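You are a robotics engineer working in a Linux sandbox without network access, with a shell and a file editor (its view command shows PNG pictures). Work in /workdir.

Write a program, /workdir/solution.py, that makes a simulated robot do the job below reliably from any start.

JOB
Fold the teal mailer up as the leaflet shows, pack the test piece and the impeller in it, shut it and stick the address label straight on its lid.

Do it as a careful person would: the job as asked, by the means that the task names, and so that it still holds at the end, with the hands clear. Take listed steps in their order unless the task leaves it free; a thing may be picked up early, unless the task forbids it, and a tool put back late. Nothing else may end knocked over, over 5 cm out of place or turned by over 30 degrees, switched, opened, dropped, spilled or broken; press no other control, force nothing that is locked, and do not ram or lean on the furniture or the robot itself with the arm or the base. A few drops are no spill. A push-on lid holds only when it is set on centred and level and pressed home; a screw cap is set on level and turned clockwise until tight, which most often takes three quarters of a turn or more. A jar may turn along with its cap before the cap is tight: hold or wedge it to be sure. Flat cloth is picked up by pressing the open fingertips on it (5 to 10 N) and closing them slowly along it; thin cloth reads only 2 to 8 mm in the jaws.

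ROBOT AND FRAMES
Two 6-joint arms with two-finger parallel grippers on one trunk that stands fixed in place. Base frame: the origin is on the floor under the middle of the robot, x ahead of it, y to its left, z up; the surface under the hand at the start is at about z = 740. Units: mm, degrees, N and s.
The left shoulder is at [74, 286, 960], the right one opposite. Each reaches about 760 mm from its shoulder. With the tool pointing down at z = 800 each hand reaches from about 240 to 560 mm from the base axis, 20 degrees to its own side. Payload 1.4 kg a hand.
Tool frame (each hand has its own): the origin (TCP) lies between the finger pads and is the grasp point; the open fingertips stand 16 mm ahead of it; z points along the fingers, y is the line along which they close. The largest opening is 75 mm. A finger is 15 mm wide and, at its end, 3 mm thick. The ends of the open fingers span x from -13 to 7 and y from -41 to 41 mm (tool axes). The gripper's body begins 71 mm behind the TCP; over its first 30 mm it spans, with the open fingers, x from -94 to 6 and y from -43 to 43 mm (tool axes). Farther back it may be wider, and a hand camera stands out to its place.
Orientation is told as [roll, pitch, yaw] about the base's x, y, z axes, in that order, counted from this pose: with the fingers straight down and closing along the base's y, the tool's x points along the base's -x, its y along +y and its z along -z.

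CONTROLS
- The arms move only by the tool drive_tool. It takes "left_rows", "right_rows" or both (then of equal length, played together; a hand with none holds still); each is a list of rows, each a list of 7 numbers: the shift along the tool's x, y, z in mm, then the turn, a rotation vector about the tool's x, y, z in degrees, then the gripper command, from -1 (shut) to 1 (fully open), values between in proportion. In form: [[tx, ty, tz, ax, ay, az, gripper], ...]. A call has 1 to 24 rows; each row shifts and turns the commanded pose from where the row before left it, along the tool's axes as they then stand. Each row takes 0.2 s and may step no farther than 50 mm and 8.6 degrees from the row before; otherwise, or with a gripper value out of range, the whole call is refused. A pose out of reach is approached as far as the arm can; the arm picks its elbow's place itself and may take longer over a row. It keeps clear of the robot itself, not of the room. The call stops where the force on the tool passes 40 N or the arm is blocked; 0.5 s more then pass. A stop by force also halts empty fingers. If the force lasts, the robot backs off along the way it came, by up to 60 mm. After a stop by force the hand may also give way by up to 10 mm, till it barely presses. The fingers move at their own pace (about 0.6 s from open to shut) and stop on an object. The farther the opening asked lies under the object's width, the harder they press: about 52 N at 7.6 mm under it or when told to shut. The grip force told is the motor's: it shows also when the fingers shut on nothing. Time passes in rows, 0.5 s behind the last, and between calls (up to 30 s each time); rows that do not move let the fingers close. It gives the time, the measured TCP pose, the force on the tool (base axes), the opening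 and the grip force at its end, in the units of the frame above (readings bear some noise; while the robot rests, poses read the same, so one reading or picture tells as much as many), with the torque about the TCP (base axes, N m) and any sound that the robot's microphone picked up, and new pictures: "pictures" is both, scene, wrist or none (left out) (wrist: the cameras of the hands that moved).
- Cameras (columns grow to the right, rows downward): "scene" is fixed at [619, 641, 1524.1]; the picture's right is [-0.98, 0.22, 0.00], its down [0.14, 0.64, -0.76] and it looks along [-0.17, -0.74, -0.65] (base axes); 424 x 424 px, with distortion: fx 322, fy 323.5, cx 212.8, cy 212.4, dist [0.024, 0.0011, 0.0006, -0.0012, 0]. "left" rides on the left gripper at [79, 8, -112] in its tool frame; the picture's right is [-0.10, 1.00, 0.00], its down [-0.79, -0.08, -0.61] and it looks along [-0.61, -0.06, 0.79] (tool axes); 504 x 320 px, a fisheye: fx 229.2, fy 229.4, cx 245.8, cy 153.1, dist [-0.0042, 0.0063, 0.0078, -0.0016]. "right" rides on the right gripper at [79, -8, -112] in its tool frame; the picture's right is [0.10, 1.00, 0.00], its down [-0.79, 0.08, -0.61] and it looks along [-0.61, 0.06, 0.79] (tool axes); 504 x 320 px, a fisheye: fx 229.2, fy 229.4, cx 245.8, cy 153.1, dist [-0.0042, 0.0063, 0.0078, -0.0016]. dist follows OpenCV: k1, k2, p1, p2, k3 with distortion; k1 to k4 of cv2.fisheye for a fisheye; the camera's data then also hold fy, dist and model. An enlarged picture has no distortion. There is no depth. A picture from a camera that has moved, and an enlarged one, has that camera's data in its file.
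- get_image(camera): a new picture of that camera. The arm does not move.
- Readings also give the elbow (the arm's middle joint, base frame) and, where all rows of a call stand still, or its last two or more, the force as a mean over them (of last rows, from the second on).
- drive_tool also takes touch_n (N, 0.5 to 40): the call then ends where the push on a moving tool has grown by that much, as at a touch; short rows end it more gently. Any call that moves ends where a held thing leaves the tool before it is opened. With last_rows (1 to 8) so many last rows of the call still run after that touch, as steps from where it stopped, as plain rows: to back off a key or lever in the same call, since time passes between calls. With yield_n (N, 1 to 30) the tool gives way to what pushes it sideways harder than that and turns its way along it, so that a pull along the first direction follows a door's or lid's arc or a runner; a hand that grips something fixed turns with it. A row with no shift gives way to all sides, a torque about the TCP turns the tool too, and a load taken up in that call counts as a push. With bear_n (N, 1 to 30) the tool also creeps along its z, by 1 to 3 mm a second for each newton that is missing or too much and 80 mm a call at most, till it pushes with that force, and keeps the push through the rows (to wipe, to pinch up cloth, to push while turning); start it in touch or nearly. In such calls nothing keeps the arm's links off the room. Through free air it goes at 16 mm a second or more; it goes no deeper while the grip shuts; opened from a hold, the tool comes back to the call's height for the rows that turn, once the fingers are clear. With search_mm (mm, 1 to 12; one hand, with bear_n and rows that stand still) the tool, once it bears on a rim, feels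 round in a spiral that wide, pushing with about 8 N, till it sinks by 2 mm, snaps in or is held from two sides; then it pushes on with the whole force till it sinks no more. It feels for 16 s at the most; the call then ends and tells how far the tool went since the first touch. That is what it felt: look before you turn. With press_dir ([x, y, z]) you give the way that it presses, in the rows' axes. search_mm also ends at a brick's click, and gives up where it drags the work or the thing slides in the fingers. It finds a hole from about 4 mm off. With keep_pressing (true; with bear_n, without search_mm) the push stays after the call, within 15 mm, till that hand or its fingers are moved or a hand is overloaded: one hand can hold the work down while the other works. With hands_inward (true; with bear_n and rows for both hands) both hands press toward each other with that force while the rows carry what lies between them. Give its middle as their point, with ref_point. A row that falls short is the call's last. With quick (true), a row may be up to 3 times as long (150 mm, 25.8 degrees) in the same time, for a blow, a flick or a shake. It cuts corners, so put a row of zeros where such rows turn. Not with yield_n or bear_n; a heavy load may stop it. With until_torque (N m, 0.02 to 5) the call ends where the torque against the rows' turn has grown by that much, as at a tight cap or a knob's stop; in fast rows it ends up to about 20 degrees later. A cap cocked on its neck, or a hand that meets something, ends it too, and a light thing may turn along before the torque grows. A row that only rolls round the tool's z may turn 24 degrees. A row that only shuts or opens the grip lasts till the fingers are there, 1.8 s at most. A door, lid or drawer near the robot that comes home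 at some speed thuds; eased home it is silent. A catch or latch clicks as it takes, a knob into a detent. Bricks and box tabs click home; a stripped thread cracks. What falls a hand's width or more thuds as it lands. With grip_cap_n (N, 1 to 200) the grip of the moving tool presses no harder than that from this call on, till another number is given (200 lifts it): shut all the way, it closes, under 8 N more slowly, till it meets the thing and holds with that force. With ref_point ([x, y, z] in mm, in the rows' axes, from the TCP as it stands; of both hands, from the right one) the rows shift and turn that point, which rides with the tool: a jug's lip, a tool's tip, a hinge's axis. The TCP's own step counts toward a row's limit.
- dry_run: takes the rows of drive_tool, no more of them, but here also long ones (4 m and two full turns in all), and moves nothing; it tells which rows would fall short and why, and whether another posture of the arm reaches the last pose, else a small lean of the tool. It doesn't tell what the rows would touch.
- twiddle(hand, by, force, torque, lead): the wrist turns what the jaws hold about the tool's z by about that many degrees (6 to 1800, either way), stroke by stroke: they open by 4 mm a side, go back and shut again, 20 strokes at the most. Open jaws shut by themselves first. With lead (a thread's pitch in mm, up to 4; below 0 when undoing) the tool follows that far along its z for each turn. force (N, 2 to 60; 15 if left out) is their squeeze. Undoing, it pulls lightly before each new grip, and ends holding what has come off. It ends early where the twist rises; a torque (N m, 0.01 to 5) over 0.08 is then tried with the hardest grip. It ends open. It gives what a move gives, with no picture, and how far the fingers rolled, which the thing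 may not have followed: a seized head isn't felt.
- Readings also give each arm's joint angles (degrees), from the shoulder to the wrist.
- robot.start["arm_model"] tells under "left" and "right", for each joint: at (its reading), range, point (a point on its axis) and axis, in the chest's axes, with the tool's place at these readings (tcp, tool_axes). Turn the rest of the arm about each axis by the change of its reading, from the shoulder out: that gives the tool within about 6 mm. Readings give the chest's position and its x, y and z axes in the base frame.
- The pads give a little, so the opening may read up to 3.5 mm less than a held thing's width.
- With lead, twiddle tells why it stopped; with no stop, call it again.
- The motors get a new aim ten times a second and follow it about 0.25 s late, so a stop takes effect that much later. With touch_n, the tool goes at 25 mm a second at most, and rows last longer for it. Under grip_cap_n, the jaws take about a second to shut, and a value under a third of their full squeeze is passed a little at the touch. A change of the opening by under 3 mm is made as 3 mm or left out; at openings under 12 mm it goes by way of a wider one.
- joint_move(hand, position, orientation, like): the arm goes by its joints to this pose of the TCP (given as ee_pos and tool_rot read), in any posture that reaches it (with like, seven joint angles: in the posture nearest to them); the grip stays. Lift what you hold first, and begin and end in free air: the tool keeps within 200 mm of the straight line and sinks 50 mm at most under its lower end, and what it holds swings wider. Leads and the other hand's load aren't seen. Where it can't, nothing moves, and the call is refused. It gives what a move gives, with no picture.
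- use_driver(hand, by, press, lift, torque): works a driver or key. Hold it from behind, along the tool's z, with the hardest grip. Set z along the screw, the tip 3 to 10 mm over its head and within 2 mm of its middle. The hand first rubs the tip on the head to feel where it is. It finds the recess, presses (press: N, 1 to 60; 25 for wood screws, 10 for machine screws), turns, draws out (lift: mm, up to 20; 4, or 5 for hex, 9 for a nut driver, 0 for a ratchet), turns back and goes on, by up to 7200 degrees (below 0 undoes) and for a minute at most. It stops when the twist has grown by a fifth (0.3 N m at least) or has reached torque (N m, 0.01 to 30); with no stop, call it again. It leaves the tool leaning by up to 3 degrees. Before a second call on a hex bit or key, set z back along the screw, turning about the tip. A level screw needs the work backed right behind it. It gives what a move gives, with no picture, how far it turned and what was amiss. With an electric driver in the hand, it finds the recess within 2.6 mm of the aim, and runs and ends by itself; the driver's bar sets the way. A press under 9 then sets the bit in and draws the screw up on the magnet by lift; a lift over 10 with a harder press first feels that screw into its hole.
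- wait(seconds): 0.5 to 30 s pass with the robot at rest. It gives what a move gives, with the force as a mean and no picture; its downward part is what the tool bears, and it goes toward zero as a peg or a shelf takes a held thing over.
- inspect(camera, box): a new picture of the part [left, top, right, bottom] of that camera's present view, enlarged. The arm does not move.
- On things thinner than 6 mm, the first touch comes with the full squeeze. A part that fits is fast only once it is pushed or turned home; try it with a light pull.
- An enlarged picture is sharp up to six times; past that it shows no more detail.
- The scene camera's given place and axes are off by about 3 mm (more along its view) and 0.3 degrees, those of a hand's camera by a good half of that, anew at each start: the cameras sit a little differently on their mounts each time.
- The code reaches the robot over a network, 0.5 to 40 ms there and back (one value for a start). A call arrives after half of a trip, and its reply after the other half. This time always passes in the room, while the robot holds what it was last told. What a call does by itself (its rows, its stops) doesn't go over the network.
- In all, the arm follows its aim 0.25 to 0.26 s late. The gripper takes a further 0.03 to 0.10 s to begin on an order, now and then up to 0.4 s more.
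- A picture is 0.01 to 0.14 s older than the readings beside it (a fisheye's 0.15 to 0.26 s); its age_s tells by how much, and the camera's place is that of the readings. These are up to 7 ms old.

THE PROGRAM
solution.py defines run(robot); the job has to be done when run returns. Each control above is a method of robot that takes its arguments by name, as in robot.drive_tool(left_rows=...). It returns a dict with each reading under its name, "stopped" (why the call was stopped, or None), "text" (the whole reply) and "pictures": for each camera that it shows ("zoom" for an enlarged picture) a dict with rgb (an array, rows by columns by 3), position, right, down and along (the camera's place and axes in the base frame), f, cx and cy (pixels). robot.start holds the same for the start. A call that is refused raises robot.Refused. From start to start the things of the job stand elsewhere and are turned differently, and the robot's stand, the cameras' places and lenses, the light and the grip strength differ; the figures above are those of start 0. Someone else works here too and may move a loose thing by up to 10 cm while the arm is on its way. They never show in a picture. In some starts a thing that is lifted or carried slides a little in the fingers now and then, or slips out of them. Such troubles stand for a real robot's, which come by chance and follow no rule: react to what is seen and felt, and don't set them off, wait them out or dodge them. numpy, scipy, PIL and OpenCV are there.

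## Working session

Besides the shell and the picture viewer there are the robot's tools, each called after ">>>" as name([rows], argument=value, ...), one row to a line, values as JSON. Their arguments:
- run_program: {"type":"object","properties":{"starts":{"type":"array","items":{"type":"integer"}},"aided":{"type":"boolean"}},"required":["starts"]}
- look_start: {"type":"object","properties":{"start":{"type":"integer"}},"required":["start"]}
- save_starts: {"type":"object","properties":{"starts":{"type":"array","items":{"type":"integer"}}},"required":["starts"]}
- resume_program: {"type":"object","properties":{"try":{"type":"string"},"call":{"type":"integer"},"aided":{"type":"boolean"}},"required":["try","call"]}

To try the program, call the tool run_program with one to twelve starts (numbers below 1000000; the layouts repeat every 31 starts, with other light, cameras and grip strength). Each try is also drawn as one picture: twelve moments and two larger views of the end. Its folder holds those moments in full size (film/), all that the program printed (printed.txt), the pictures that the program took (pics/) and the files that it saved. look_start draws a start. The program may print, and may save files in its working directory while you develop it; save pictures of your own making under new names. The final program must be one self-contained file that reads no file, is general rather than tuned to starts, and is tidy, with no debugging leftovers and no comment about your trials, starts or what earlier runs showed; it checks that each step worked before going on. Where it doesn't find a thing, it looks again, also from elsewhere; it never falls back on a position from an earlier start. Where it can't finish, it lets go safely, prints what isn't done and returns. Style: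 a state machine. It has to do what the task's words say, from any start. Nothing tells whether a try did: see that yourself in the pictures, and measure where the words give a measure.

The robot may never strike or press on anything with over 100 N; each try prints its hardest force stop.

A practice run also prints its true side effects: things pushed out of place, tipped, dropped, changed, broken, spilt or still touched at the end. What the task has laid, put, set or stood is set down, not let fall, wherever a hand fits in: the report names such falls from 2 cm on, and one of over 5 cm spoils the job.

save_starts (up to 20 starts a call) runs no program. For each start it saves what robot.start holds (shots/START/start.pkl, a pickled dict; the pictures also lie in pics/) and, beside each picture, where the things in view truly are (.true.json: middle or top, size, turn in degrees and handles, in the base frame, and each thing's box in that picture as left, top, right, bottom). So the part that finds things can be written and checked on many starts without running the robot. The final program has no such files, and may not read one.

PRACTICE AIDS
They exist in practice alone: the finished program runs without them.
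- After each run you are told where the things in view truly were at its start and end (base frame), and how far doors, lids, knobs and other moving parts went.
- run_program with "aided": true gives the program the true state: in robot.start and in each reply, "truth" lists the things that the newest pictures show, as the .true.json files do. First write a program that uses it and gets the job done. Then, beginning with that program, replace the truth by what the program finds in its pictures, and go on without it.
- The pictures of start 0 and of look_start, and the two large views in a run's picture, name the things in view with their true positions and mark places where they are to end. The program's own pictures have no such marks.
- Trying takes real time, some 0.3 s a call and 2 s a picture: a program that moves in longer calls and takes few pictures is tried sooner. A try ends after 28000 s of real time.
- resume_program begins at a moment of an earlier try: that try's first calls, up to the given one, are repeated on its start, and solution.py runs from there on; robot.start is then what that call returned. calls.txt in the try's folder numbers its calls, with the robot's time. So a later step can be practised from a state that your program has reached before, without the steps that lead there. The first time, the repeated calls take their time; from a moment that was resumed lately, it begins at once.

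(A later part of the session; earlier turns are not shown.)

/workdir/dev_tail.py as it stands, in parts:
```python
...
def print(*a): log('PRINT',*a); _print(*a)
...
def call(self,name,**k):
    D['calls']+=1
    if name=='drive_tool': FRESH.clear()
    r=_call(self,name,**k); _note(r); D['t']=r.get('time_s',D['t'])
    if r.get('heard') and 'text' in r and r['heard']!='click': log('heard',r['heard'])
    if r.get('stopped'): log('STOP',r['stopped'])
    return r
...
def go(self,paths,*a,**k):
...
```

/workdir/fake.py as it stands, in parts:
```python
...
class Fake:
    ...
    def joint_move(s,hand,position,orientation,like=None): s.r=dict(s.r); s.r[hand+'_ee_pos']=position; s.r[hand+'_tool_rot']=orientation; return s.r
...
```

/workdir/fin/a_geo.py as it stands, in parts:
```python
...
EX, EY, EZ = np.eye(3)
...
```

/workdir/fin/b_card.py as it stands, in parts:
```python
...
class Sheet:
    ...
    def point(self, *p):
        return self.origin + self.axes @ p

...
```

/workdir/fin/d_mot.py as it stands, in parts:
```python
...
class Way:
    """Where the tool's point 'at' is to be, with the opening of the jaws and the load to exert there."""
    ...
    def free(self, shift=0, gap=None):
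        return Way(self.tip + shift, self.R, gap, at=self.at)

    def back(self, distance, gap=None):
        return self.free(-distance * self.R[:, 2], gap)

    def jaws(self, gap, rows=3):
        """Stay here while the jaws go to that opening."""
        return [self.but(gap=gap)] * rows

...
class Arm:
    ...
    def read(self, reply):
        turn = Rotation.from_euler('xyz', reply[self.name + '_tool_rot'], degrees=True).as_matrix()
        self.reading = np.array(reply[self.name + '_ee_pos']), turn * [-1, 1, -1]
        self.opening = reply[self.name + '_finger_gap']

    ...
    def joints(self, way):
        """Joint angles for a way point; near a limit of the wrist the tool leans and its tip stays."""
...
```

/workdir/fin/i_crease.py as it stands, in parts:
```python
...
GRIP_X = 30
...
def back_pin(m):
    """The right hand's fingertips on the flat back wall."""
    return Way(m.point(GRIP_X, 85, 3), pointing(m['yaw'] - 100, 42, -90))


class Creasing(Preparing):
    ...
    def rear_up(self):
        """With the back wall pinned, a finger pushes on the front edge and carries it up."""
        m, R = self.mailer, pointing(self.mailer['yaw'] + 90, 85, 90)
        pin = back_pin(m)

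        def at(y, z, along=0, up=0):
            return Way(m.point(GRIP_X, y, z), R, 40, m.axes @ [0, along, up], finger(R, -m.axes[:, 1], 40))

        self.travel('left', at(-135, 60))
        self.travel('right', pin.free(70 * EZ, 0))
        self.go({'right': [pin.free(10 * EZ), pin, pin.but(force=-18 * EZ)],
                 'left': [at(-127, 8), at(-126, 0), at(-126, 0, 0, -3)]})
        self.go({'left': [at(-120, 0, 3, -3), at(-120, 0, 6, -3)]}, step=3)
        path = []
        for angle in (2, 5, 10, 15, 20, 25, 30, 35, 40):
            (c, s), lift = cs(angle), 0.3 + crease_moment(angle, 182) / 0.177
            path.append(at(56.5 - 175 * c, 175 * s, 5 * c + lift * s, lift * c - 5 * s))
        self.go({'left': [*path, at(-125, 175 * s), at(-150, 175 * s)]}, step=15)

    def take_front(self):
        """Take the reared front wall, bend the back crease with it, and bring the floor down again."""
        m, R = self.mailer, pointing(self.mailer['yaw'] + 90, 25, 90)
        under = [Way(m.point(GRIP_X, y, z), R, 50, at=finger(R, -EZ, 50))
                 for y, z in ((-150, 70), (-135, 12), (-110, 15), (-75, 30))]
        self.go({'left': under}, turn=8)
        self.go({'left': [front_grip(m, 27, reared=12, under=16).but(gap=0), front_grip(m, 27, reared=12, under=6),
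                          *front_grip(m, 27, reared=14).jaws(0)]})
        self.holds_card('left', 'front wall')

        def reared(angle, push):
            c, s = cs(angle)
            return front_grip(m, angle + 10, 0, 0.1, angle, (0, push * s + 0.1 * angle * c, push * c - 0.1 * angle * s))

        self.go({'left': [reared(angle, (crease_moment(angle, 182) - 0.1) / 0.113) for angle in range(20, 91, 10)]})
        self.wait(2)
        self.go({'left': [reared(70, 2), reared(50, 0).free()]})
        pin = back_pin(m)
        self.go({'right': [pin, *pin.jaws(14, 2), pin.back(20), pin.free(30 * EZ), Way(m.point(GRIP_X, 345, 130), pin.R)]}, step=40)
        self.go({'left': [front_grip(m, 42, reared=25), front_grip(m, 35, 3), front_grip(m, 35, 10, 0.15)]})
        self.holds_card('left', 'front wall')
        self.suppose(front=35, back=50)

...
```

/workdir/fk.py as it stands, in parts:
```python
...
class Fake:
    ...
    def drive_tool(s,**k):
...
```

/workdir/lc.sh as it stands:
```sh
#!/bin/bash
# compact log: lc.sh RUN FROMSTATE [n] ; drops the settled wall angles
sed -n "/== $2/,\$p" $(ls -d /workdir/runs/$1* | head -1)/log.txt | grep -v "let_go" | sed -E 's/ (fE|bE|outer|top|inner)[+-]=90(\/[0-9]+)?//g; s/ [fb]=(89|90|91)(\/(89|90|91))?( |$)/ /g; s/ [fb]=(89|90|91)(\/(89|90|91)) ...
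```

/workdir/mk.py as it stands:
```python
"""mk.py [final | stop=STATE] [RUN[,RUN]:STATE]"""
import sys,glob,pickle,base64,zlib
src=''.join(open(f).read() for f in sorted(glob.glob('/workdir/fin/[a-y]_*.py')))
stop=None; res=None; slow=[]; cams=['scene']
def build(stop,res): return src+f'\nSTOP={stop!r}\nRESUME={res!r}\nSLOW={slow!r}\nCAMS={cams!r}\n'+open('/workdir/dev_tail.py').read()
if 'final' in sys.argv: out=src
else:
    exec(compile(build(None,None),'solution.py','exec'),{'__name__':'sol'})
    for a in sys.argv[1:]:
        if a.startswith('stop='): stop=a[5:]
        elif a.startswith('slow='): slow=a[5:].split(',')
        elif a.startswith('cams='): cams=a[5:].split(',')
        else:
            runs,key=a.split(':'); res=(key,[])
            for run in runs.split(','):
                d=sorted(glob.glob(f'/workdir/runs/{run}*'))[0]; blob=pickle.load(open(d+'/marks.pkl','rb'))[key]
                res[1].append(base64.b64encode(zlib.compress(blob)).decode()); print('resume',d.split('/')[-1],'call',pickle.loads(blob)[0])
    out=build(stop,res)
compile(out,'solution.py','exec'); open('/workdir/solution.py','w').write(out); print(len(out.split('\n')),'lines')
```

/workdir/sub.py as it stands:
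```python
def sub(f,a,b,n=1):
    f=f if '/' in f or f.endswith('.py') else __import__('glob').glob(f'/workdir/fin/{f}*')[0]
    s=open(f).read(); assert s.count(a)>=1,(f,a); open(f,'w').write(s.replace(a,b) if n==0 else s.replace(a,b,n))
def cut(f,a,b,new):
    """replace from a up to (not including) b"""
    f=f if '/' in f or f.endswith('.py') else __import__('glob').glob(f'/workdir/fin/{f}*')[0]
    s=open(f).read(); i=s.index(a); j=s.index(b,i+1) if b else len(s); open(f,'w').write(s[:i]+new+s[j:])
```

View /workdir/pics/m.png

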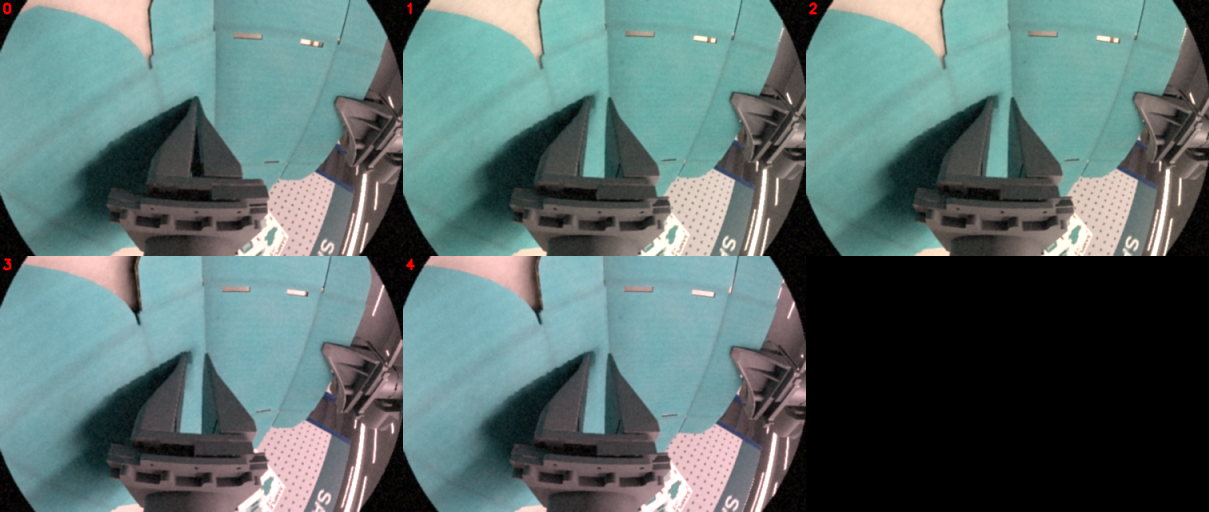

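```bash
cd /workdir && cat > solution.py <<'E'
import numpy as np
np.set_printoptions(precision=2,suppress=True,linewidth=200)
def run(robot):
    def mean(tag):
        out=[]
        for s in (1,-1):
            r=robot.drive_tool(right_rows=[[s*25,s*25,s*25,s*4,s*4,s*4,1],[0,0,0,0,0,0,1],[0,0,0,-s*4,-s*4,-s*4,1],[-s*25,-s*25,-s*25,0,0,0,1]]+[[0,0,0,0,0,0,1]]*3)
            out.append(np.r_[r['right_ee_pos'],r['right_tool_rot']])
        print(tag,np.mean(out,0))
    r=robot.start; print('start',r['right_ee_pos'],r['right_tool_rot'])
    mean('a')
    P=[400,-150,900]; O=[0,10,5]
    r=robot.joint_move(hand='right',position=P,orientation=O); print(r['text'][:300]); print(r['right_ee_pos'],r['right_tool_rot'],r['time_s'])
    mean('after jm')
    r=robot.joint_move(hand='right',position=P,orientation=O); print(r['right_ee_pos'],r['right_tool_rot'],r['time_s'])
    mean('after jm2')
    r=robot.drive_tool(right_rows=[[20,10,10,0,0,0,1]]); print(r['right_ee_pos'],r['right_tool_rot'],r['time_s'])
    r=robot.joint_move(hand='right',position=P,orientation=O,like=list(r['right_joint angles'])); print(r['right_ee_pos'],r['right_tool_rot'],r['time_s'])
    mean('after jm3')
    r=robot.dry_run(right_rows=[[0,0,0,0,0,0,1]]); print(r['text'][:400])
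    r=robot.dry_run(right_rows=[[0,0,900,0,0,0,1]]); print(r['text'][:600])
E
```

```text
(no output)
```

>>> run_program(starts=[0], aided=true)

```text
start 0: the program ran to its end; ended at 19 s after 14 calls; force stops 0; side effects: none; picture: runs/086_start0/film.png
truly, at the start (base frame, mm): teal mailer middle [487.0, -158.0, 741.0], turned 99.0 degrees; test piece middle [434.0, 111.0, 749.0], turned 162.0 degrees; teal mailer inside top [483.0, -158.0, 743.0], turned 99.0 degrees; impeller middle [428.0, 209.0, 749.0], turned -119.0 degrees; address label middle [477.0, -477.0, 815.0], turned -125.0 degrees; teal mailer lid middle [315.0, -185.0, 741.0], turned to -0.0 degrees (shut 90.0, open 0.0); teal mailer back wall middle [400.0, -172.0, 741.0], turned to -0.0 degrees (shut 90.0, open 0.0); teal mailer left lid wing middle [331.0, -289.0, 741.0], turned to 0.0 degrees (shut 90.0, open 0.0); teal mailer tuck flap middle [233.0, -198.0, 741.0], turned to -0.0 degrees (shut 90.0, open 0.0); teal mailer left back ear middle [420.0, -285.0, 741.0], turned to 0.0 degrees (shut 90.0, open 0.0); teal mailer right lid wing middle [298.0, -81.0, 741.0], turned to 0.0 degrees (shut 90.0, open 0.0); teal mailer right back ear middle [384.0, -58.0, 741.0], turned to 0.0 degrees (shut 90.0, open 0.0); teal mailer left outer wall middle [507.0, -281.0, 741.0], turned to -0.0 degrees (shut 90.0, open 0.0); teal mailer right inner wall middle [457.0, 34.0, 741.0], turned to 0.0 degrees (shut 90.0, open 0.0); teal mailer right wall top middle [462.0, 0.0, 741.0], turned to 0.0 degrees (shut 90.0, open 0.0); teal mailer right outer wall middle [468.0, -34.0, 741.0], turned to -0.0 degrees (shut 90.0, open 0.0)
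truly, at the end (base frame, mm): teal mailer middle [487.0, -158.0, 741.0], turned 99.0 degrees; test piece middle [434.0, 111.0, 749.0], turned 162.0 degrees; teal mailer inside top [483.0, -158.0, 743.0], turned 99.0 degrees; impeller middle [428.0, 209.0, 749.0], turned -119.0 degrees; address label middle [477.0, -477.0, 815.0], turned -125.0 degrees; teal mailer back wall middle [400.0, -172.0, 741.0], turned to -0.0 degrees (shut 90.0, open 0.0); teal mailer lid middle [315.0, -185.0, 741.0], turned to -0.0 degrees (shut 90.0, open 0.0); teal mailer right back ear middle [384.0, -58.0, 741.0], turned to 0.0 degrees (shut 90.0, open 0.0); teal mailer right lid wing middle [298.0, -81.0, 741.0], turned to 0.0 degrees (shut 90.0, open 0.0); teal mailer right outer wall middle [468.0, -34.0, 741.0], turned to -0.0 degrees (shut 90.0, open 0.0); teal mailer left back ear middle [420.0, -285.0, 741.0], turned to 0.0 degrees (shut 90.0, open 0.0); teal mailer left lid wing middle [331.0, -289.0, 741.0], turned to 0.0 degrees (shut 90.0, open 0.0); teal mailer right wall top middle [462.0, 0.0, 741.0], turned to 0.0 degrees (shut 90.0, open 0.0); teal mailer left outer wall middle [507.0, -281.0, 741.0], turned to -0.0 degrees (shut 90.0, open 0.0); teal mailer front wall middle [574.0, -144.0, 741.0], turned to 0.0 degrees (shut 90.0, open 0.0); teal mailer tuck flap middle [233.0, -198.0, 741.0], turned to -0.0 degrees (shut 90.0, open 0.0)
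truly, parts that move: teal mailer lid turns from 90 (shut) to 0 (open) degrees: -0 at the start, -0 to -0 on the way, -0 at the end; teal mailer back wall turns from 90 (shut) to 0 (open) degrees: -0 at the start, -0 to -0 on the way, -0 at the end; teal mailer left lid wing turns from 90 (shut) to 0 (open) degrees: 0 at the start, 0 to 0 on the way, 0 at the end; teal mailer tuck flap turns from 90 (shut) to 0 (open) degrees: -0 at the start, -0 to -0 on the way, -0 at the end; teal mailer left back ear turns from 90 (shut) to 0 (open) degrees: 0 at the start, 0 to 0 on the way, 0 at the end; teal mailer right lid wing turns from 90 (shut) to 0 (open) degrees: 0 at the start, 0 to 0 on the way, 0 at the end; teal mailer right back ear turns from 90 (shut) to 0 (open) degrees: 0 at the start, 0 to 0 on the way, 0 at the end; teal mailer left outer wall turns from 90 (shut) to 0 (open) degrees: -0 at the start, -0 to -0 on the way, -0 at the end
start [340.7, -197.8, 956.0] [0.8, -0.1, 0.2]
a [ 341.35 -198.1   952.7     0.9     0.1     0.1 ]
time_s: 4.9
left_ee_pos: [267.2, 60.5, 955.9]
left_tool_rot: [-0.2, -0.3, -0.2]
left_contact_force: [0.6, 0.5, 0.1]
left_wrist_torque: [0.01, -0.02, 0.01]
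left_finger_gap: 75.0
left_finger_force: 0.1
left_joint angles: [43.7, 16.2, 0.0, 91.4, 72.0, 90.1, 43.5]
left_elbow: [127.9, 235.1, 1213.0]
righ
[400.1, -153.2, 901.9] [-0.3, 9.5, 4.5] 4.9
after jm [ 398.75 -150.2   896.1     0.7     9.8     5.55]
[399.5, -150.7, 899.6] [0.6, 10.1, 5.4] 9.5
after jm2 [ 398.7  -151.    899.      0.65    9.55    5.5 ]
[376.8, -145.5, 890.3] [1.2, 9.4, 6.5] 14.1
[398.5, -147.5, 903.4] [0.7, 9.5, 5.2] 14.9
after jm3 [ 399.75 -149.55  897.6     0.7     9.5     5.6 ]
every row is in reach
right hand would fall short: row 1 (row 1: joint 2 at its end (1 is at the shoulder); short by 379.0 mm and 0.0 degrees; no clear posture reaches the last pose from here)
```

```bash
cd /workdir && python3 - <<'E'
exec(open('/workdir/sub.py').read())
sub('i_',"self.go({'right': [pin, *pin.jaws(14, 2), pin.back(20), pin.free(30 * EZ), Way(","self.go({'right': [pin, pin.free(30 * EZ), Way(")
sub('i_',"m.point(GRIP_X, 85, 3)","m.point(GRIP_X, 90, 3)")
sub('i_',"force=-18 * EZ","force=-14 * EZ")
sub('dev_tail.py',"if r.get('heard') and 'text' in r and r['heard']!='click': log","if r.get('heard'): log")
E
python3 mk.py 083_start42:crease_back stop=bring_round; grep -c "seat:" runs/083_start*/log.txt; grep -c "roll:1566" runs/083_start*/log.txt; grep -h "roll:1567\|seat:" runs/083_start*/log.txt | cut -c1-150
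```

```text
resume 083_start42 call 216
2082 lines
runs/083_start33/log.txt:3
runs/083_start34/log.txt:3
runs/083_start35/log.txt:9
runs/083_start37/log.txt:6
runs/083_start40/log.txt:0
runs/083_start42/log.txt:0
runs/083_start46/log.txt:6
runs/083_start60/log.txt:0
runs/083_start33/log.txt:2
runs/083_start34/log.txt:2
runs/083_start35/log.txt:3
runs/083_start37/log.txt:2
runs/083_start40/log.txt:1
runs/083_start42/log.txt:0
runs/083_start46/log.txt:4
runs/083_start60/log.txt:2
[306 604s]     roll:1567 r tip [87.4 -9.6  5.5] err [-2.6 -8.6 -1.1] push [  0.4  10.4 -25.3] gap 9.3
[313 616s]     seat:1577 r tip [88.6 -0.4 71.3] err [ 0.6 -0.4  0.3] push [-0.1  0.3 -0.3] gap 0.0
[314 617s]     seat:1579 r tip [88.8 -0.9 67.5] err [ 0.8 -0.9  1.5] push [-0.6  1.5 -8.3] gap 0.0
[315 618s]     seat:1582 r tip [ 87.7   2.5 113.6] err [-0.3  2.5  2.6] push [-0.1  0.2 -1.5] gap 0.0
[334 656s]     roll:1567 l tip [-89.   -0.8   5.3] err [ 1.   0.2 -1.2] push [ -0.1   9.5 -23.6] gap 9.3
[335 680s]     roll:1567 r tip [86.4 -2.9  4.3] err [-3.6 -1.9 -2.3] push [  0.2  10.  -25. ] gap 9.1
[354 717s]     roll:1567 l tip [-88.6  -6.1  12.6] err [ 1.4 -5.1  6. ] push [  0.5  12.4 -30.5] gap 8.6
[361 729s]     seat:1577 l tip [-90.5  -1.1  68.2] err [-2.5 -1.1 -2.8] push [ 0.3 -0.2  0.5] gap 0.0
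[362 730s]     seat:1579 l tip [-88.2  -1.3  66.7] err [-0.2 -1.3  0.7] push [ 0.5  1.8 -8.8] gap 0.0
[363 732s]     seat:1582 l tip [-89.7   0.8 110.7] err [-1.7  0.8 -0.3] push [ 0.2 -0.2 -0.6] gap 0.0
[272 546s]     roll:1567 r tip [ 87.8 -14.3   5.7] err [ -2.2 -13.3  -0.9] push [  0.1  11.7 -27.4] gap 8.6
[279 558s]     seat:1577 r tip [89.7 -1.2 69.9] err [ 1.7 -1.2 -1.1] push [-0.1 -0.  -0. ] gap 0.0
[280 559s]     seat:1579 r tip [88.5 -1.6 68. ] err [ 0.5 -1.6  2. ] push [-0.6  1.8 -8.6] gap 0.0
[281 560s]     seat:1579 r tip [87.8 -1.3 67.1] err [-0.2 -1.3  1.1] push [ -0.8   2.6 -14.3] gap 0.0
[282 561s]     seat:1579 r tip [87.4 -1.  66.9] err [-0.6 -1.   0.9] push [ -1.2   3.5 -20.2] gap 0.0
[283 562s]     seat:1579 r tip [87.5 -2.8 63.9] err [-0.5 -2.8 -2.1] push [ -1.2   4.3 -26.3] gap 0.0
[284 565s]     seat:1582 r tip [ 89.9   1.1 112.1] err [1.9 1.1 1.1] push [-0.5  0.6 -1.9] gap 0.0
[290 585s]     roll:1567 r tip [87.7 -8.9  2.7] err [-2.3 -7.9 -3.9] push [  0.5  10.3 -24.6] gap 9.0
[297 598s]     seat:1577 r tip [88.4 -0.1 70.9] err [ 0.4 -0.1 -0.1] push [-0.1  0.2 -0.8] gap 0.0
[298 598s]     seat:1579 r tip [87.8 -2.7 66.9] err [-0.2 -2.7  0.9] push [-0.4  2.1 -9.2] gap 0.0
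[299 600s]     seat:1582 r tip [ 87.2   2.8 111.7] err [-0.8  2.8  0.7] push [-0.4  0.6 -1.8] gap 0.0
[318 637s]     roll:1567 l tip [-87.3  -3.3  19.6] err [0. 0. 0.] push [-0.2 -0.6  1.3] gap 9.4
[296 608s]     roll:1567 r tip [84.5 -3.4  4.5] err [-5.5 -2.4 -2.1] push [  0.5   9.8 -24.2] gap 9.2
[303 620s]     seat:1577 r tip [88.4  1.5 69.8] err [ 0.4  1.5 -1.2] push [-0.1 -0.1 -0.4] gap 0.0
[304 621s]     seat:1579 r tip [88.7  2.8 67.3] err [0.7 2.8 1.3] push [-0.6  1.  -8.2] gap 0.0
[305 623s]     seat:1582 r tip [ 92.4   0.7 110.9] err [ 4.4  0.7 -0.1] push [-0.2 -0.6  0.5] gap 0.0
[325 663s]     roll:1567 l tip [-91.2 -16.8   3.4] err [ -1.2 -15.8  -3.2] push [  0.   10.4 -25.3] gap 8.8
[332 677s]     seat:1577 l tip [-89.   -1.4  70.8] err [-1.  -1.4 -0.2] push [ 0.   0.9 -1.4] gap 0.0
[333 678s]     seat:1579 l tip [-87.3  -2.8  66.5] err [ 0.7 -2.8  0.5] push [ 0.2  2.2 -9.6] gap 0.0
[334 680s]     seat:1582 l tip [-88.2   0.  110.4] err [-0.2  0.  -0.6] push [ 0.1 -0.3  0. ] gap 0.0
[319 632s]     roll:1567 r tip [87.6 -4.7 20.7] err [0. 0. 0.] push [ 0.3 -0.6  1.1] gap 9.1
[307 623s]     roll:1567 r tip [88.1 -5.1 10.4] err [-1.9 -4.1  3.8] push [ -0.1  10.6 -26.5] gap 8.4
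[314 636s]     seat:1577 r tip [88.7  0.6 71.3] err [0.7 0.6 0.3] push [-0.2  0.  -0.2] gap 0.0
[315 636s]     seat:1579 r tip [89.8  0.2 68.1] err [1.8 0.2 2.1] push [-0.8  1.6 -9. ] gap 0.0
[316 637s]     seat:1579 r tip [89.4  0.3 68.8] err [1.4 0.3 2.8] push [ -1.1   2.6 -15.4] gap 0.0
[317 638s]     seat:1579 r tip [90.2  1.3 69.2] err [2.2 1.3 3.2] push [ -1.4   3.3 -21.2] gap 0.0
[318 639s]     seat:1579 r tip [91.5  0.6 65.4] err [ 3.5  0.6 -0.6] push [ -1.6   3.8 -26.6] gap 0.0
[319 642s]     seat:1582 r tip [ 88.7   2.4 113.7] err [0.7 2.4 2.7] push [-0.3  0.4 -2.8] gap 0.0
[325 666s]     roll:1567 r tip [87.9  0.4  4.7] err [-2.1  1.4 -1.9] push [  0.1   9.5 -24.1] gap 9.4
[344 705s]     roll:1567 l tip [-58.9  55.4  26. ] err [31.1 56.4 19.4] push [ -1.9   5.5 -18.6] gap 0.0
[354 730s]     roll:1567 l tip [-87.5  19.4   6.7] err [ 2.5 20.4  0.2] push [  0.1   7.9 -21.7] gap 9.1
[262 531s]     roll:1567 r tip [84.7 -0.2  6.9] err [-5.3  0.8  0.3] push [  0.2   9.8 -25. ] gap 9.4
[282 570s]     roll:1567 l tip [-90.6   0.7   3.6] err [-0.6  1.7 -3. ] push [  0.    8.7 -21.7] gap 9.1
```

>>> resume_program(try="083_start42", call=216, aided=true)

```text
start 42: the program ran to its end; ended at 461 s after 32 calls; force stops 0; side effects: sp box front is still touched; picture: runs/087_start42/film.png
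truly, at the start (base frame, mm): teal mailer middle [487.0, 111.0, 741.0], turned -74.0 degrees; test piece middle [302.0, 181.0, 749.0], turned 76.0 degrees; teal mailer inside top [491.0, 112.0, 743.0], turned -74.0 degrees; impeller middle [450.0, 425.0, 749.0], turned 102.0 degrees; address label middle [437.0, -255.0, 815.0], turned -125.0 degrees; teal mailer right front ear middle [435.0, -23.0, 741.0], turned to -0.0 degrees (shut 90.0, open 0.0); teal mailer front wall middle [403.0, 88.0, 741.0], turned to 0.0 degrees (shut 90.0, open 0.0); teal mailer left front ear middle [373.0, 199.0, 741.0], turned to -0.0 degrees (shut 90.0, open 0.0); teal mailer right outer wall middle [521.0, -9.0, 741.0], turned to -0.0 degrees (shut 90.0, open 0.0); teal mailer left outer wall middle [454.0, 232.0, 741.0], turned to -0.0 degrees (shut 90.0, open 0.0); teal mailer left wall top middle [444.0, 265.0, 741.0], turned to 0.0 degrees (shut 90.0, open 0.0); teal mailer right wall top middle [530.0, -43.0, 741.0], turned to 0.0 degrees (shut 90.0, open 0.0); teal mailer left inner wall middle [435.0, 298.0, 741.0], turned to 0.0 degrees (shut 90.0, open 0.0); teal mailer right inner wall middle [539.0, -76.0, 741.0], turned to 0.0 degrees (shut 90.0, open 0.0); label feeder middle [468.0, -277.0, 777.0], turned -125.0 degrees; teal mailer left back ear middle [540.0, 245.0, 741.0], turned to 0.0 degrees (shut 90.0, open 0.0)
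truly, at the end (base frame, mm): teal mailer middle [408.0, 167.0, 741.0], turned -179.0 degrees; test piece middle [569.0, 439.0, 749.0], turned -165.0 degrees; teal mailer inside top [408.0, 163.0, 743.0], turned -179.0 degrees; impeller middle [453.0, 498.0, 749.0], turned 129.0 degrees; address label middle [437.0, -255.0, 815.0], turned -125.0 degrees; teal mailer front wall middle [407.0, 250.0, 759.0], turned to 33.5 degrees (shut 90.0, open 0.0); teal mailer right front ear middle [292.0, 246.0, 758.0], turned to 0.0 degrees (shut 90.0, open 0.0); teal mailer tuck flap middle [409.0, 111.0, 942.0], turned to -0.9 degrees (shut 90.0, open 0.0); teal mailer right outer wall middle [283.0, 165.0, 742.0], turned to 0.0 degrees (shut 90.0, open 0.0); teal mailer right lid wing middle [304.0, 109.0, 860.0], turned to 0.2 degrees (shut 90.0, open 0.0); teal mailer left front ear middle [522.0, 251.0, 758.0], turned to 0.2 degrees (shut 90.0, open 0.0); teal mailer back wall middle [409.0, 111.0, 773.0], turned to 90.2 degrees (shut 90.0, open 0.0); teal mailer lid middle [409.0, 111.0, 859.0], turned to -0.1 degrees (shut 90.0, open 0.0); teal mailer right wall top middle [249.0, 164.0, 742.0], turned to -0.2 degrees (shut 90.0, open 0.0); teal mailer right back ear middle [297.0, 98.0, 772.0], turned to -23.7 degrees (shut 90.0, open 0.0); teal mailer left outer wall middle [533.0, 169.0, 741.0], turned to 0.0 degrees (shut 90.0, open 0.0)
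truly, parts that move: teal mailer right front ear turns from 90 (shut) to 0 (open) degrees: -0 at the start, -0 to 0.1 on the way, 0 at the end; teal mailer front wall turns from 90 (shut) to 0 (open) degrees: 0 at the start, 0 to 33.8 on the way, 33.5 at the end; teal mailer left front ear turns from 90 (shut) to 0 (open) degrees: -0 at the start, -0 to 0.2 on the way, 0.2 at the end; teal mailer right outer wall turns from 90 (shut) to 0 (open) degrees: -0 at the start, -0 to 1.7 on the way, 0 at the end; teal mailer left outer wall turns from 90 (shut) to 0 (open) degrees: -0 at the start, -0 to 1 on the way, 0 at the end; teal mailer left wall top turns from 90 (shut) to 0 (open) degrees: 0 at the start, 0 to 0 on the way, 0 at the end; teal mailer right wall top turns from 90 (shut) to 0 (open) degrees: 0 at the start, -0.2 to 0 on the way, -0.2 at the end; teal mailer left inner wall turns from 90 (shut) to 0 (open) degrees: 0 at the start, 0 to 0 on the way, 0 at the end
```

```bash
cd /workdir && W=150 ./lc.sh 087 crease_back 12; W=170 ./lc.sh 083_start46 close_side-1 34;  W=170 ./lc.sh 083_start35 close_side1 36
```

```text
== crease_back
rear_up:1323 r tip [38.9 89.1 5. ] err [8.9 -0.9 2. ] push [-0.8 0.7 -13.8] gap 0.0
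rear_up:1323 l tip [30.7 -128.6 -0.7] err [0.7 -2.6 -0.7] push [-0. 0.5 -2. ] gap 39.9
rear_up:1325 l tip [31.1 -118.9 -0.6] err [1.1 1.1 -0.6] push [-0. 5.8 -2.6] gap 40.5
rear_up:1330 l tip [29.1 -148.5 113. ] err [-0.9 1.5 0.6] push [0.1 -0.4 -0.9] gap 39.9
take_front:1337 l tip [30.4 -77.8 28.5] err [0.4 -2.8 -1.5] push [0.3 1.2 -0.3] gap 50.0
take_front:1338 l tip [31.6 -70.9 43.9] err [1.6 1.9 5.1] push [-0.3 -0.3 -0.7] gap 2.1
take_front:1346 l tip [30.4 63.4 135.6] err [0.4 3. -0.6] push [-0.1 0.9 -8.3] gap 2.1
take_front:1348 l tip [29.6 -22.9 110.3] err [-0.4 4.3 3.1] push [-0.1 -0.4 -1.2] gap 2.1
take_front:1350 r tip [34. 347.3 129.4] err [4. 2.3 -0.6] push [-1.4 -2.1 -1.5] gap 0.0
take_front:1351 l tip [30.7 -72.3 13.6] err [0.7 2.2 -0.5] push [0.5 -0.9 -10.6] gap 2.1
fit [0, 1, 2] seen 0.89 box 408,167,-178 err 3.8,-0.8,-0.5 f=34/34 b=42/41
== close_side-1
fit [84, 85] seen 0.71 box 439,55,-87 err -1.5,-1.1,-0.0 
raise_side:1537 r tip [89.9 -4.9 14.4] err [2. -1.9 -2.7] push [0.2 -0.2 1.2] gap 8.4
raise_side:1538 l tip [-171.1 16.4 113.4] err [10.3 16.4 12.8] push [-10. -14.3 -13.2] gap 0.0
raise_side:1539 l tip [-88.4 14.6 105.9] err [11. 14.6 16.6] push [-5.7 -5.6 -8.6] gap 0.0
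raise_side:1539 r tip [93.7 -2.3 15. ] err [3.7 0.7 1. ] push [-2.5 0.1 -8.7] gap 8.4
fit [86, 87] seen 0.88 box 448,50,-87 err 2.0,-0.0,-0.2 top-=5/5 inner-=4/4
rather [24263, 9172]
roll:1558 l tip [-82.2 15.1 115.5] err [14.8 15.1 25.5] push [-7.9 -6.5 -11.1] gap 47.9
roll:1559 l tip [-80.3 31. 68.9] err [15.7 35.6 54.9] push [3.6 8.9 -28.4] gap 19.9
roll:1559 r tip [94. -3.4 15.1] err [4. -0.4 1.1] push [-0.6 0.3 -9. ] gap 8.4
roll:1566 l tip [-77. 32.1 68.3] err [13. 36.1 54.3] push [4.2 7.4 -21.9] gap 0.0
roll:1567 l tip [-58.9 55.4 26. ] err [31.1 56.4 19.4] push [-1.9 5.5 -18.6] gap 0.0
roll:1569 l tip [-80.3 -15.3 105.9] err [9.7 18.6 17.7] push [-0. -0.4 -4.3] gap 30.1
fit [88, 89] seen 0.75 box 459,52,-87 tilt 1 err 1.2,-1.2,-0.7 b=87/88 top-=80 inner-=100/31
rather [-273]
roll:1556 l tip [-99. 7.8 51.8] err [9. 7.8 7.8] push [-2.4 -3.3 -3.2] gap 47.9
roll:1559 l tip [-90.8 2.6 22.8] err [5.2 7.3 8.8] push [-0.1 0.9 -8.2] gap 21.7
roll:1559 r tip [92. -5.4 15.3] err [2. -2.4 1.3] push [-0.7 0.7 -10. ] gap 8.4
roll:1566 l tip [-87.2 4.5 24.4] err [2.8 8.5 10.4] push [0.4 0.7 -3.7] gap 8.8
heard click, click
roll:1567 l tip [-87.5 19.4 6.7] err [2.5 20.4 0.2] push [0.1 7.9 -21.7] gap 9.1
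roll:1569 l tip [-84.6 -23.7 97. ] err [5.4 10.3 8.8] push [-0.3 -0.9 -1.1] gap 30.4
end cpu 6 box 467,49,-87 err -6.8,1.8,-0.7 f=91/88 b=87
== bring_near
bring_near:1660 r tip [84.4 -65. 15.3] err [1.2 1.5 1.3] push [-0.3 -0.1 -1.6] gap 8.4
release:1613 r tip [91.6 -39.9 91.6] err [1.6 -0.9 0.6] push [0. -0.3 0.7] gap 30.4
end cpu 0 box 411,53,-90 err -11.0,2.0,0.0 b=87/89
== packtestpiece
fit [90, 91] seen 0.65 box 411,53,-90 err 0.9,1.3,0.4 b=87 lid=3/-1 flap=-3/0
pick:1157 l tip [-322.8 142.4 55.4] err [1.9 1.8 0.4] push [-0.4 -0.3 0. ] gap 50.8
put:1167 l tip [26.6 -4.3 11.1] err [-1.4 1.7 3.1] push [0.4 -0. -2.8] gap 50.8
put:1171 l tip [28.7 -35.9 102.6] err [0.7 4.1 2.6] push [-0.3 -1.1 0.5] gap 59.8
fit [93, 94] seen 0.70 box 411,53,-90 err 1.3,2.3,-0.1 b=87/89 lid=4/-1 flap=-8/0
== close_side1
fit [69, 70] seen 0.94 box 416,47,-92 err -0.1,4.0,0.4 lid=-1/-3
raise_side:1537 l tip [-92.7 2. 18. ] err [-4.8 5. 0.9] push [1.6 0.1 -1.3] gap 2.2
raise_side:1538 r tip [180.9 -2.2 99. ] err [-0.6 -2.2 -1.7] push [1.7 -1.5 0.1] gap 0.0
raise_side:1539 r tip [96.3 -4.5 88.7] err [-3.1 -4.5 -0.7] push [1. -1. 0.9] gap 0.0
raise_side:1539 l tip [-93.4 0.2 15.1] err [-3.4 3.2 1.1] push [2.5 0.1 -8.9] gap 2.2
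fit [71, 72] seen 0.80 box 415,51,-91 tilt 1 err -0.8,3.3,0.1 b=88 outer+=87/87 top+=5/5 inner+=4/4 outer-=0/6
rather [19222, 7594]
roll:1558 r tip [93.1 -3.1 92.5] err [-3.9 -3.1 2.5] push [0.6 -0.8 -0.5] gap 47.9
STOP stopped in row 18 (right hand): the held thing left the tool; the commanded pose is now the measured one
roll:1559 r tip [101.1 -17. 7.8] err [5.1 -12.4 -6.2] push [0.5 0.3 -1.8] gap 19.8
roll:1559 l tip [-92. 1.6 13.7] err [-2. 4.6 -0.3] push [0.1 -1.4 -5.8] gap 2.2
roll:1566 r tip [89.9 -14.7 8.7] err [-0.1 -10.7 -5.3] push [0.7 0.8 1.5] gap 8.6
roll:1567 r tip [87.8 -14.3 5.7] err [-2.2 -13.3 -0.9] push [0.1 11.7 -27.4] gap 8.6
roll:1569 r tip [93.1 -35.6 85.8] err [3.1 -1.6 -2.4] push [-0.5 0.3 -0.3] gap 29.5
fit [73, 74] seen 0.90 box 417,53,-89 err -1.1,3.9,-0.3 top+=80/69 inner+=100 outer-=0/6
rather [1802]
seat:1577 r tip [89.7 -1.2 69.9] err [1.7 -1.2 -1.1] push [-0.1 -0. -0. ] gap 0.0
seat:1579 r tip [88.5 -1.6 68. ] err [0.5 -1.6 2. ] push [-0.6 1.8 -8.6] gap 0.0
seat:1579 r tip [87.8 -1.3 67.1] err [-0.2 -1.3 1.1] push [-0.8 2.6 -14.3] gap 0.0
seat:1579 r tip [87.4 -1. 66.9] err [-0.6 -1. 0.9] push [-1.2 3.5 -20.2] gap 0.0
seat:1579 r tip [87.5 -2.8 63.9] err [-0.5 -2.8 -2.1] push [-1.2 4.3 -26.3] gap 0.0
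seat:1582 r tip [89.9 1.1 112.1] err [1.9 1.1 1.1] push [-0.5 0.6 -1.9] gap 0.0
roll:1556 r tip [100. -5.5 46.9] err [-8. -5.5 2.9] push [0.6 -0.3 1. ] gap 48.2
roll:1559 r tip [95.2 -17.6 5.3] err [-0.8 -12.9 -8.7] push [0.8 1.1 -3.4] gap 18.0
roll:1559 l tip [-91.3 1.2 13.4] err [-1.3 4.2 -0.6] push [-0. -1.7 -5.1] gap 2.2
roll:1566 r tip [89.3 -10.1 8.7] err [-0.7 -6.1 -5.3] push [0.5 0.5 1.3] gap 8.3
roll:1567 r tip [87.7 -8.9 2.7] err [-2.3 -7.9 -3.9] push [0.5 10.3 -24.6] gap 9.0
roll:1569 r tip [91.9 -33.9 87.6] err [1.9 0.1 -0.5] push [-0.4 0.1 -0.5] gap 30.2
fit [75, 76] seen 0.90 box 416,55,-89 err -1.1,3.9,0.4 lid=-1/-3 top+=80 inner+=100 outer-=0/6
rather [1660]
seat:1577 r tip [88.4 -0.1 70.9] err [0.4 -0.1 -0.1] push [-0.1 0.2 -0.8] gap 0.0
heard click, click
seat:1579 r tip [87.8 -2.7 66.9] err [-0.2 -2.7 0.9] push [-0.4 2.1 -9.2] gap 0.0
seat:1582 r tip [87.2 2.8 111.7] err [-0.8 2.8 0.7] push [-0.4 0.6 -1.8] gap 0.0
end cpu 8 box 415,55,-89 err -0.1,3.9,0.4 outer-=0/6
```

```bash
cd /workdir && grep -n "STOP\|^.*== " runs/083_start46/log.txt | cut -c1-140 | sed -n 8,24p;  W=170 ./lc.sh 083_start46 hand_over 8; python3 - <<'E'
import pickle,numpy as np
np.set_printoptions(precision=1,suppress=True,linewidth=200)
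J=pickle.load(open(f'runs/083_start46/joints.pkl','rb'))
for j in J:
    if j[2]=='left' and 326<=j[1]<=356: print(j[1],j[-1],j[3],j[4],np.round(j[7],1))
E
grep -c "left the tool" runs/083*/log.txt;  grep -A1 "left the tool" runs/083*/log.txt | grep -v STOP | cut -c1-130
```

```text
74:[234 457s] == take
79:[242 477s] == fold_ears-1
86:[257 519s] == clasp
99:[275 552s] == fold_ears1
106:[291 594s] == close_side1
117:[305 619s] STOP stopped in row 2 (right hand): the held thing left the tool; the commanded pose is now the measured one
137:[326 670s] == hand_over
141:[329 676s] == close_side-1
165:[355 733s] == bring_near
169:[358 740s] == packtestpiece
176:[376 782s] == packimpeller
183:[392 815s] == fold_wings
197:[406 853s] == fold_flap
208:[418 880s] == shut
216:[426 890s] == turn
221:[434 907s] == peel
229:[445 936s] == stick
== hand_over
hand_over:1606 r tip [89.3 -3.7 15. ] err [-0.7 -0.7 1. ] push [-0.3 0.5 -7.3] gap 8.4
release:1613 l tip [-76. -15.3 116. ] err [14. 23.6 25. ] push [-0.6 -1.5 -4.2] gap 30.1
end cpu 0 box 438,55,-86 err -6.7,-1.1,-1.5 f=86/90 
== close_side-1
fit [84, 85] seen 0.71 box 439,55,-87 err -1.5,-1.1,-0.0 
raise_side:1537 r tip [89.9 -4.9 14.4] err [2. -1.9 -2.7] push [0.2 -0.2 1.2] gap 8.4
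raise_side:1538 l tip [-171.1 16.4 113.4] err [10.3 16.4 12.8] push [-10. -14.3 -13.2] gap 0.0
329 go [ 28.5  13.2 122.2  20.2  99.4  28.4] [ 0.3 -3.2  0.3 -5.4  0.8 -0.1] [ 24.2 -13.   25. ]
330 travel [ 24.5  -0.  115.2  33.8  75.7 -20.4] [ 0.3 -5.1  3.1 -6.2  0.1  0.3] [ 2.4 -3.   4.4]
331 stock [ 24.5  -0.  115.2  33.8  75.7 -20.4] [-0.2  4.8 -2.8  5.9 -0.2 -0.2] [ 2.5 -2.6  4.4]
334 travel [-28.9  22.1 122.2  15.9  24.3   1.7] [  1.2  -0.4   2.8 -11.7  -3.3   7.4] [13.2 -8.1  9. ]
336 go [-18.7  26.8 136.3 -22.2  25.4  25.1] [  1.7   1.6   1.  -14.   -1.3   8.8] [16.9 -9.5 12.8]
337 go [ -4.4  34.  143.2 -56.6  33.1  49.5] [ 1.4  1.8 -1.6 -8.6 -0.5  4.9] [ 15.1 -10.2  16.6]
341 go [ -4.7  40.5 139.1 -58.6  32.6  49. ] [ 2.1  1.  -2.2 -9.3 -0.8  5.6] [ 15.8 -14.   25.5]
342 go [ 24.8  34.1 111.5  12.   96.8  25.7] [ 0.6 -5.6 -3.3  0.5  2.5 -0.8] [ 36.4 -13.9  54.9]
343 go [ 24.2  33.9 111.9  11.7  96.6  25.1] [ 0.3 -5.9 -2.6 -0.4  2.3 -1.1] [ 36.7 -11.2  54.3]
344 go [ 24.   35.4 111.4  10.6  96.6  24.9] [  0.4   1.2  -2.9 -10.9   0.7   0.8] [ 57.8 -28.3  19.4]
345 go [ 26.4  19.7 113.5  24.7  97.3  27.2] [ 0.  -1.7 -0.7 -2.8  0.4  0.1] [19.1 -8.8 17.7]
346 travel [ 23.8   3.9 111.1  34.   75.5 -20.7] [ 0.2 -3.3  1.3 -4.4  0.   0.2] [ 4.8 -3.7  6.2]
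347 stock [ 23.8   3.9 111.1  34.   75.5 -20.7] [-0.2  3.1 -1.2  4.2 -0.  -0.2] [ 4.8 -3.6  6.2]
350 travel [-17.2  38.6 130.4 -31.3  24.3  29.1] [ 1.   0.8  0.3 -7.9 -0.6  5.5] [11.2 -6.4  8.1]
351 go [ -3.6  41.9 136.  -57.3  33.1  49.6] [ 1.2  0.8 -0.8 -4.3  0.1  3. ] [ 8.1 -8.7  7.8]
352 go [ 24.   35.6 108.8  13.   96.4  24.4] [-0.2 -0.9 -0.7 -0.1 -0.6  0.7] [ 7.5 -4.9  8.8]
353 go [ 23.4  35.4 109.2  12.7  96.2  23.8] [-0.2 -1.2 -0.5 -0.2  0.1  0.5] [ 8.6 -2.4 10.4]
354 go [ 23.2  36.9 108.7  11.7  96.1  23.6] [-0.1  1.3 -1.3 -3.5  1.6 -1. ] [20.5 -1.7  0.2]
355 go [ 25.4  21.4 111.1  25.1  96.8  25.7] [ 0.1 -1.1  0.  -2.1  0.3 -0.1] [10.5 -5.   8.8]
356 travel [-21.8  -0.9 103.2  65.6  83.7 -21.9] [-0.8 -1.9  2.4 -2.7 -2.3 -0. ] [ 2.6 -3.1 -2.1]
runs/083_start33/log.txt:5
runs/083_start34/log.txt:0
runs/083_start35/log.txt:2
runs/083_start37/log.txt:3
runs/083_start40/log.txt:0
runs/083_start42/log.txt:0
runs/083_start46/log.txt:1
runs/083_start60/log.txt:2
runs/083_start33/log.txt-[148 255s]    end cpu 2 box 382,-26,-119 tilt 0 err -1.2,-1.1,-0.3 
--
runs/083_start33/log.txt-[304 599s]     roll:1559 r tip [100.3 -13.    8.3] err [ 4.3 -8.3 -5.7] push [ 0.2 -0.  -1.8] gap 20.5
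--
runs/083_start33/log.txt-[332 652s]     roll:1559 l tip [-94.6  -8.2  14. ] err [ 1.4 -3.5  0. ] push [-0.4  0.7 -5. ] gap 19.2
--
runs/083_start33/log.txt-[401 811s]     shut:1759 l tip [ -3.1 -25.9  88.8] err [-3.1 -3.4 -0.2] push [ 0.2  0.4 -2.1] gap 29.8
--
runs/083_start35/log.txt-[270 541s]     roll:1559 r tip [101.1 -17.    7.8] err [  5.1 -12.4  -6.2] push [ 0.5  0.3 -1.8] gap 19.8
--
runs/083_start35/log.txt-[317 635s]     roll:1566 l tip [-87.6  -7.2  11.1] err [ 2.4 -3.2 -2.9] push [-0.6 -0.1  1.6] gap 8.6
--
runs/083_start37/log.txt-[294 603s]     roll:1559 r tip [91.4 -5.5 12.8] err [-4.6 -0.8 -1.2] push [ 0.7 -0.1 -3.9] gap 19.0
--
runs/083_start37/log.txt-[323 658s]     roll:1559 l tip [-98.3 -18.3   5.2] err [ -2.3 -13.6  -8.8] push [ 0.3 -0.5  0.4] gap 19.7
--
runs/083_start46/log.txt-[306 620s]     roll:1566 r tip [90.1 -8.1  9.9] err [ 0.1 -4.1 -4.1] push [ 0.4 -0.1  1.7] gap 8.4
--
runs/083_start60/log.txt-[281 568s]     roll:1566 l tip [-89.7  -6.7  13.4] err [ 0.3 -2.7 -0.6] push [ 0.   1.  -1.6] gap 8.3
--
runs/083_start60/log.txt-[347 728s]     shut:1759 l tip [ -2.7 -27.5  86.8] err [-2.7 -5.5 -2.5] push [ 0.4  1.4 -3.1] gap 29.1
```

```bash
cd /workdir && W=150 ./lc.sh 083_start60 close_side-1 24 | tail -17; sed -n 106,120p runs/083_start46/log.txt | cut -c1-170; W=150 ./lc.sh 083_start60 shut 8;  python3 - <<'E'
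import pickle,numpy as np
np.set_printoptions(precision=1,suppress=True,linewidth=200)
J=pickle.load(open(f'runs/083_start46/joints.pkl','rb'))
for j in J:
    if j[2]=='left' and 270<=j[1]<=330: print(j[1],j[-1],j[3],j[4],np.round(j[7],1))
E
```

```text
rather [16131, 6867]
roll:1558 l tip [-92.9 -1.4 91.8] err [4.1 -1.4 1.8] push [0.3 0.4 0.2] gap 47.8
roll:1559 l tip [-93.5 -7.3 12.9] err [2.5 -2.7 -1.1] push [-0.5 1.1 -6.4] gap 22.1
roll:1559 r tip [91. -2.9 18.6] err [1. 0.1 4.6] push [-0.5 0.7 -10.5] gap 8.6
STOP stopped in row 2 (left hand): the held thing left the tool; the commanded pose is now the measured one
roll:1566 l tip [-89.7 -6.7 13.4] err [0.3 -2.7 -0.6] push [0. 1. -1.6] gap 8.3
heard click, click
roll:1567 l tip [-90.6 0.7 3.6] err [-0.6 1.7 -3. ] push [0. 8.7 -21.7] gap 9.1
roll:1569 l tip [-92.7 -34.8 87. ] err [-2.7 -0.9 -1.1] push [0.4 -0.3 0.8] gap 30.4
end cpu 4 box 433,124,-91 err -2.9,-2.2,0.2 f=86/90 b=88
== bring_near
bring_near:1660 r tip [140.5 -16.8 44.5] err [-15. 14.1 30.5] push [-0.6 2. -11. ] gap 8.6
release:1613 r tip [76.4 -28.5 124.6] err [-13.6 10.4 33.6] push [-0.2 1.4 -9. ] gap 29.4
end cpu 0 box 417,71,-90 err -17.0,-14.3,0.0 f=86/90 b=88/90
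== packtestpiece
fit [73, 74] seen 0.63 box 417,71,-90 err 5.9,-3.8,1.3 f=86/90 b=88/90 lid=4/-0
pick:1157 l tip [-371.1 130.5 48. ] err [-1.3 -5.1 -7. ] push [0.4 -0.6 2.1] gap 51.0
[291 594s] == close_side1
[295 598s]    fit [78, 79] seen 0.68 box 425,49,-91 tilt 0 err 1.1,0.7,0.8 f=86/90 b=90/90 fE+=90 bE+=90 fE-=90/91 bE-=90/91
[297 605s]     raise_side:1537 l tip [-91.5  -1.2  16. ] err [-3.5  1.8 -1.2] push [ 0.2 -0.8  1.4] gap 2.1
[298 606s]     raise_side:1538 r tip [181.8  -1.1  97.9] err [ 0.3 -1.1 -2.8] push [ 0.3 -0.5 -0.1] gap 0.0
[299 609s]     raise_side:1539 r tip [96.6 -2.5 88. ] err [-2.8 -2.5 -1.3] push [-1.3  0.3  0.1] gap 0.0
[299 609s]     raise_side:1539 l tip [-91.6   0.3  14. ] err [-1.6  3.3  0. ] push [ 2.3 -0.2 -8.1] gap 2.1
[302 610s]    fit [80, 81] seen 0.52 box 427,52,-89 tilt 0 err 0.9,-0.1,0.0 f=86/90 b=90 fE+=90/96 bE+=90/98 outer+=88/88 top+=5/5 inner+=4/4 fE-=90/91 bE-=90/91 outer-=0
[302 610s]    rather [17705, 7555]
[303 613s]     roll:1558 r tip [92.7 -1.9 91.3] err [-4.3 -1.9  1.3] push [-0.1 -0.3 -0.2] gap 47.9
[304 617s]     roll:1559 r tip [93.1 -7.7 10.3] err [-2.9 -3.1 -3.7] push [ 0.6  0.2 -4.2] gap 20.6
[304 617s]     roll:1559 l tip [-89.9   0.2  13.9] err [ 0.1  3.2 -0.1] push [ 0.2 -0.  -8.4] gap 2.1
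[305 619s] STOP stopped in row 2 (right hand): the held thing left the tool; the commanded pose is now the measured one
[306 620s]     roll:1566 r tip [90.1 -8.1  9.9] err [ 0.1 -4.1 -4.1] push [ 0.4 -0.1  1.7] gap 8.4
[307 623s]     roll:1567 r tip [88.1 -5.1 10.4] err [-1.9 -4.1  3.8] push [ -0.1  10.6 -26.5] gap 8.4
[308 626s]     roll:1569 r tip [ 91.8 -33.7  88. ] err [ 1.8  0.3 -0.2] push [-0.1 -0.1  0.3] gap 30.4
== shut
STOP stopped in row 6 (left hand): the held thing left the tool; the commanded pose is now the measured one
shut:1759 l tip [-2.7 -27.5 86.8] err [-2.7 -5.5 -2.5] push [0.4 1.4 -3.1] gap 29.1
shut:1760 l tip [-7.3 -15.7 85.7] err [-7.3 -7.7 -7.3] push [0.6 -0.4 -2.4] gap 66.3
shut:1761 l tip [-7.2 -21.1 62.4] err [-7.2 -7.4 -6.1] push [0.6 1.1 -11. ] gap 66.3
shut:1763 l tip [-2.2 -14.1 128.6] err [-2.2 -0.4 0.1] push [0.8 2. -2.7] gap 66.0
fit [87, 88] seen 0.89 box 440,84,-94 err -0.1,-1.9,0.3 f=86 b=88/91 lid=90/92 flap=90 wing+=90/103 wing-=90/103
rather [1694, 585]
270 travel [ 28.7  12.  121.9  20.9  97.9  24.8] [-0.1  0.5 -0.1  0.2 -0.1 -0.1] [-1.4  0.8 -2.7]
271 go [ 26.   29.6 119.7   5.   96.9  22.2] [-0.1  0.2  0.1  0.3 -0.  -0.1] [-1.9  1.7 -1.8]
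272 go [ 26.   29.6 119.7   5.   96.9  22.2] [-0.1  0.5 -0.3  0.2 -0.1 -0.3] [-0.2  0.6 -2. ]
273 go [ 26.1  29.6 120.4   4.3  97.   22.4] [-0.1  0.2 -0.2 -0.3 -0.2 -0.4] [ 1.9 -0.4 -0.4]
274 go [ 26.1  29.6 120.4   4.3  97.   22.4] [-0.2  0.2 -0.2 -0.5 -0.1 -0.5] [ 2.6  0.  -0.4]
297 go [ 14.5  27.7 130.5 -12.3  72.5  23.5] [-0.1  0.1  0.  -0.1  0.9 -0.6] [ 1.8  3.5 -1.2]
299 go [ 25.9  29.7 120.3   4.5  97.4  23.4] [-0.2  0.4 -0.6  0.3  0.6  0.6] [3.3 1.6 0. ]
304 go [ 25.7  29.6 120.4   4.7  97.8  24.4] [ 0.   0.4 -0.7  0.2  0.6  0.3] [ 3.2 -0.  -0.1]
323 go [ 25.5  29.7 120.1   5.1  98.3  25.6] [-0.2  0.2 -0.9  0.   0.4 -0.1] [ 6.2 -0.4  2.4]
329 go [ 28.5  13.2 122.2  20.2  99.4  28.4] [ 0.3 -3.2  0.3 -5.4  0.8 -0.1] [ 24.2 -13.   25. ]
330 travel [ 24.5  -0.  115.2  33.8  75.7 -20.4] [ 0.3 -5.1  3.1 -6.2  0.1  0.3] [ 2.4 -3.   4.4]
```

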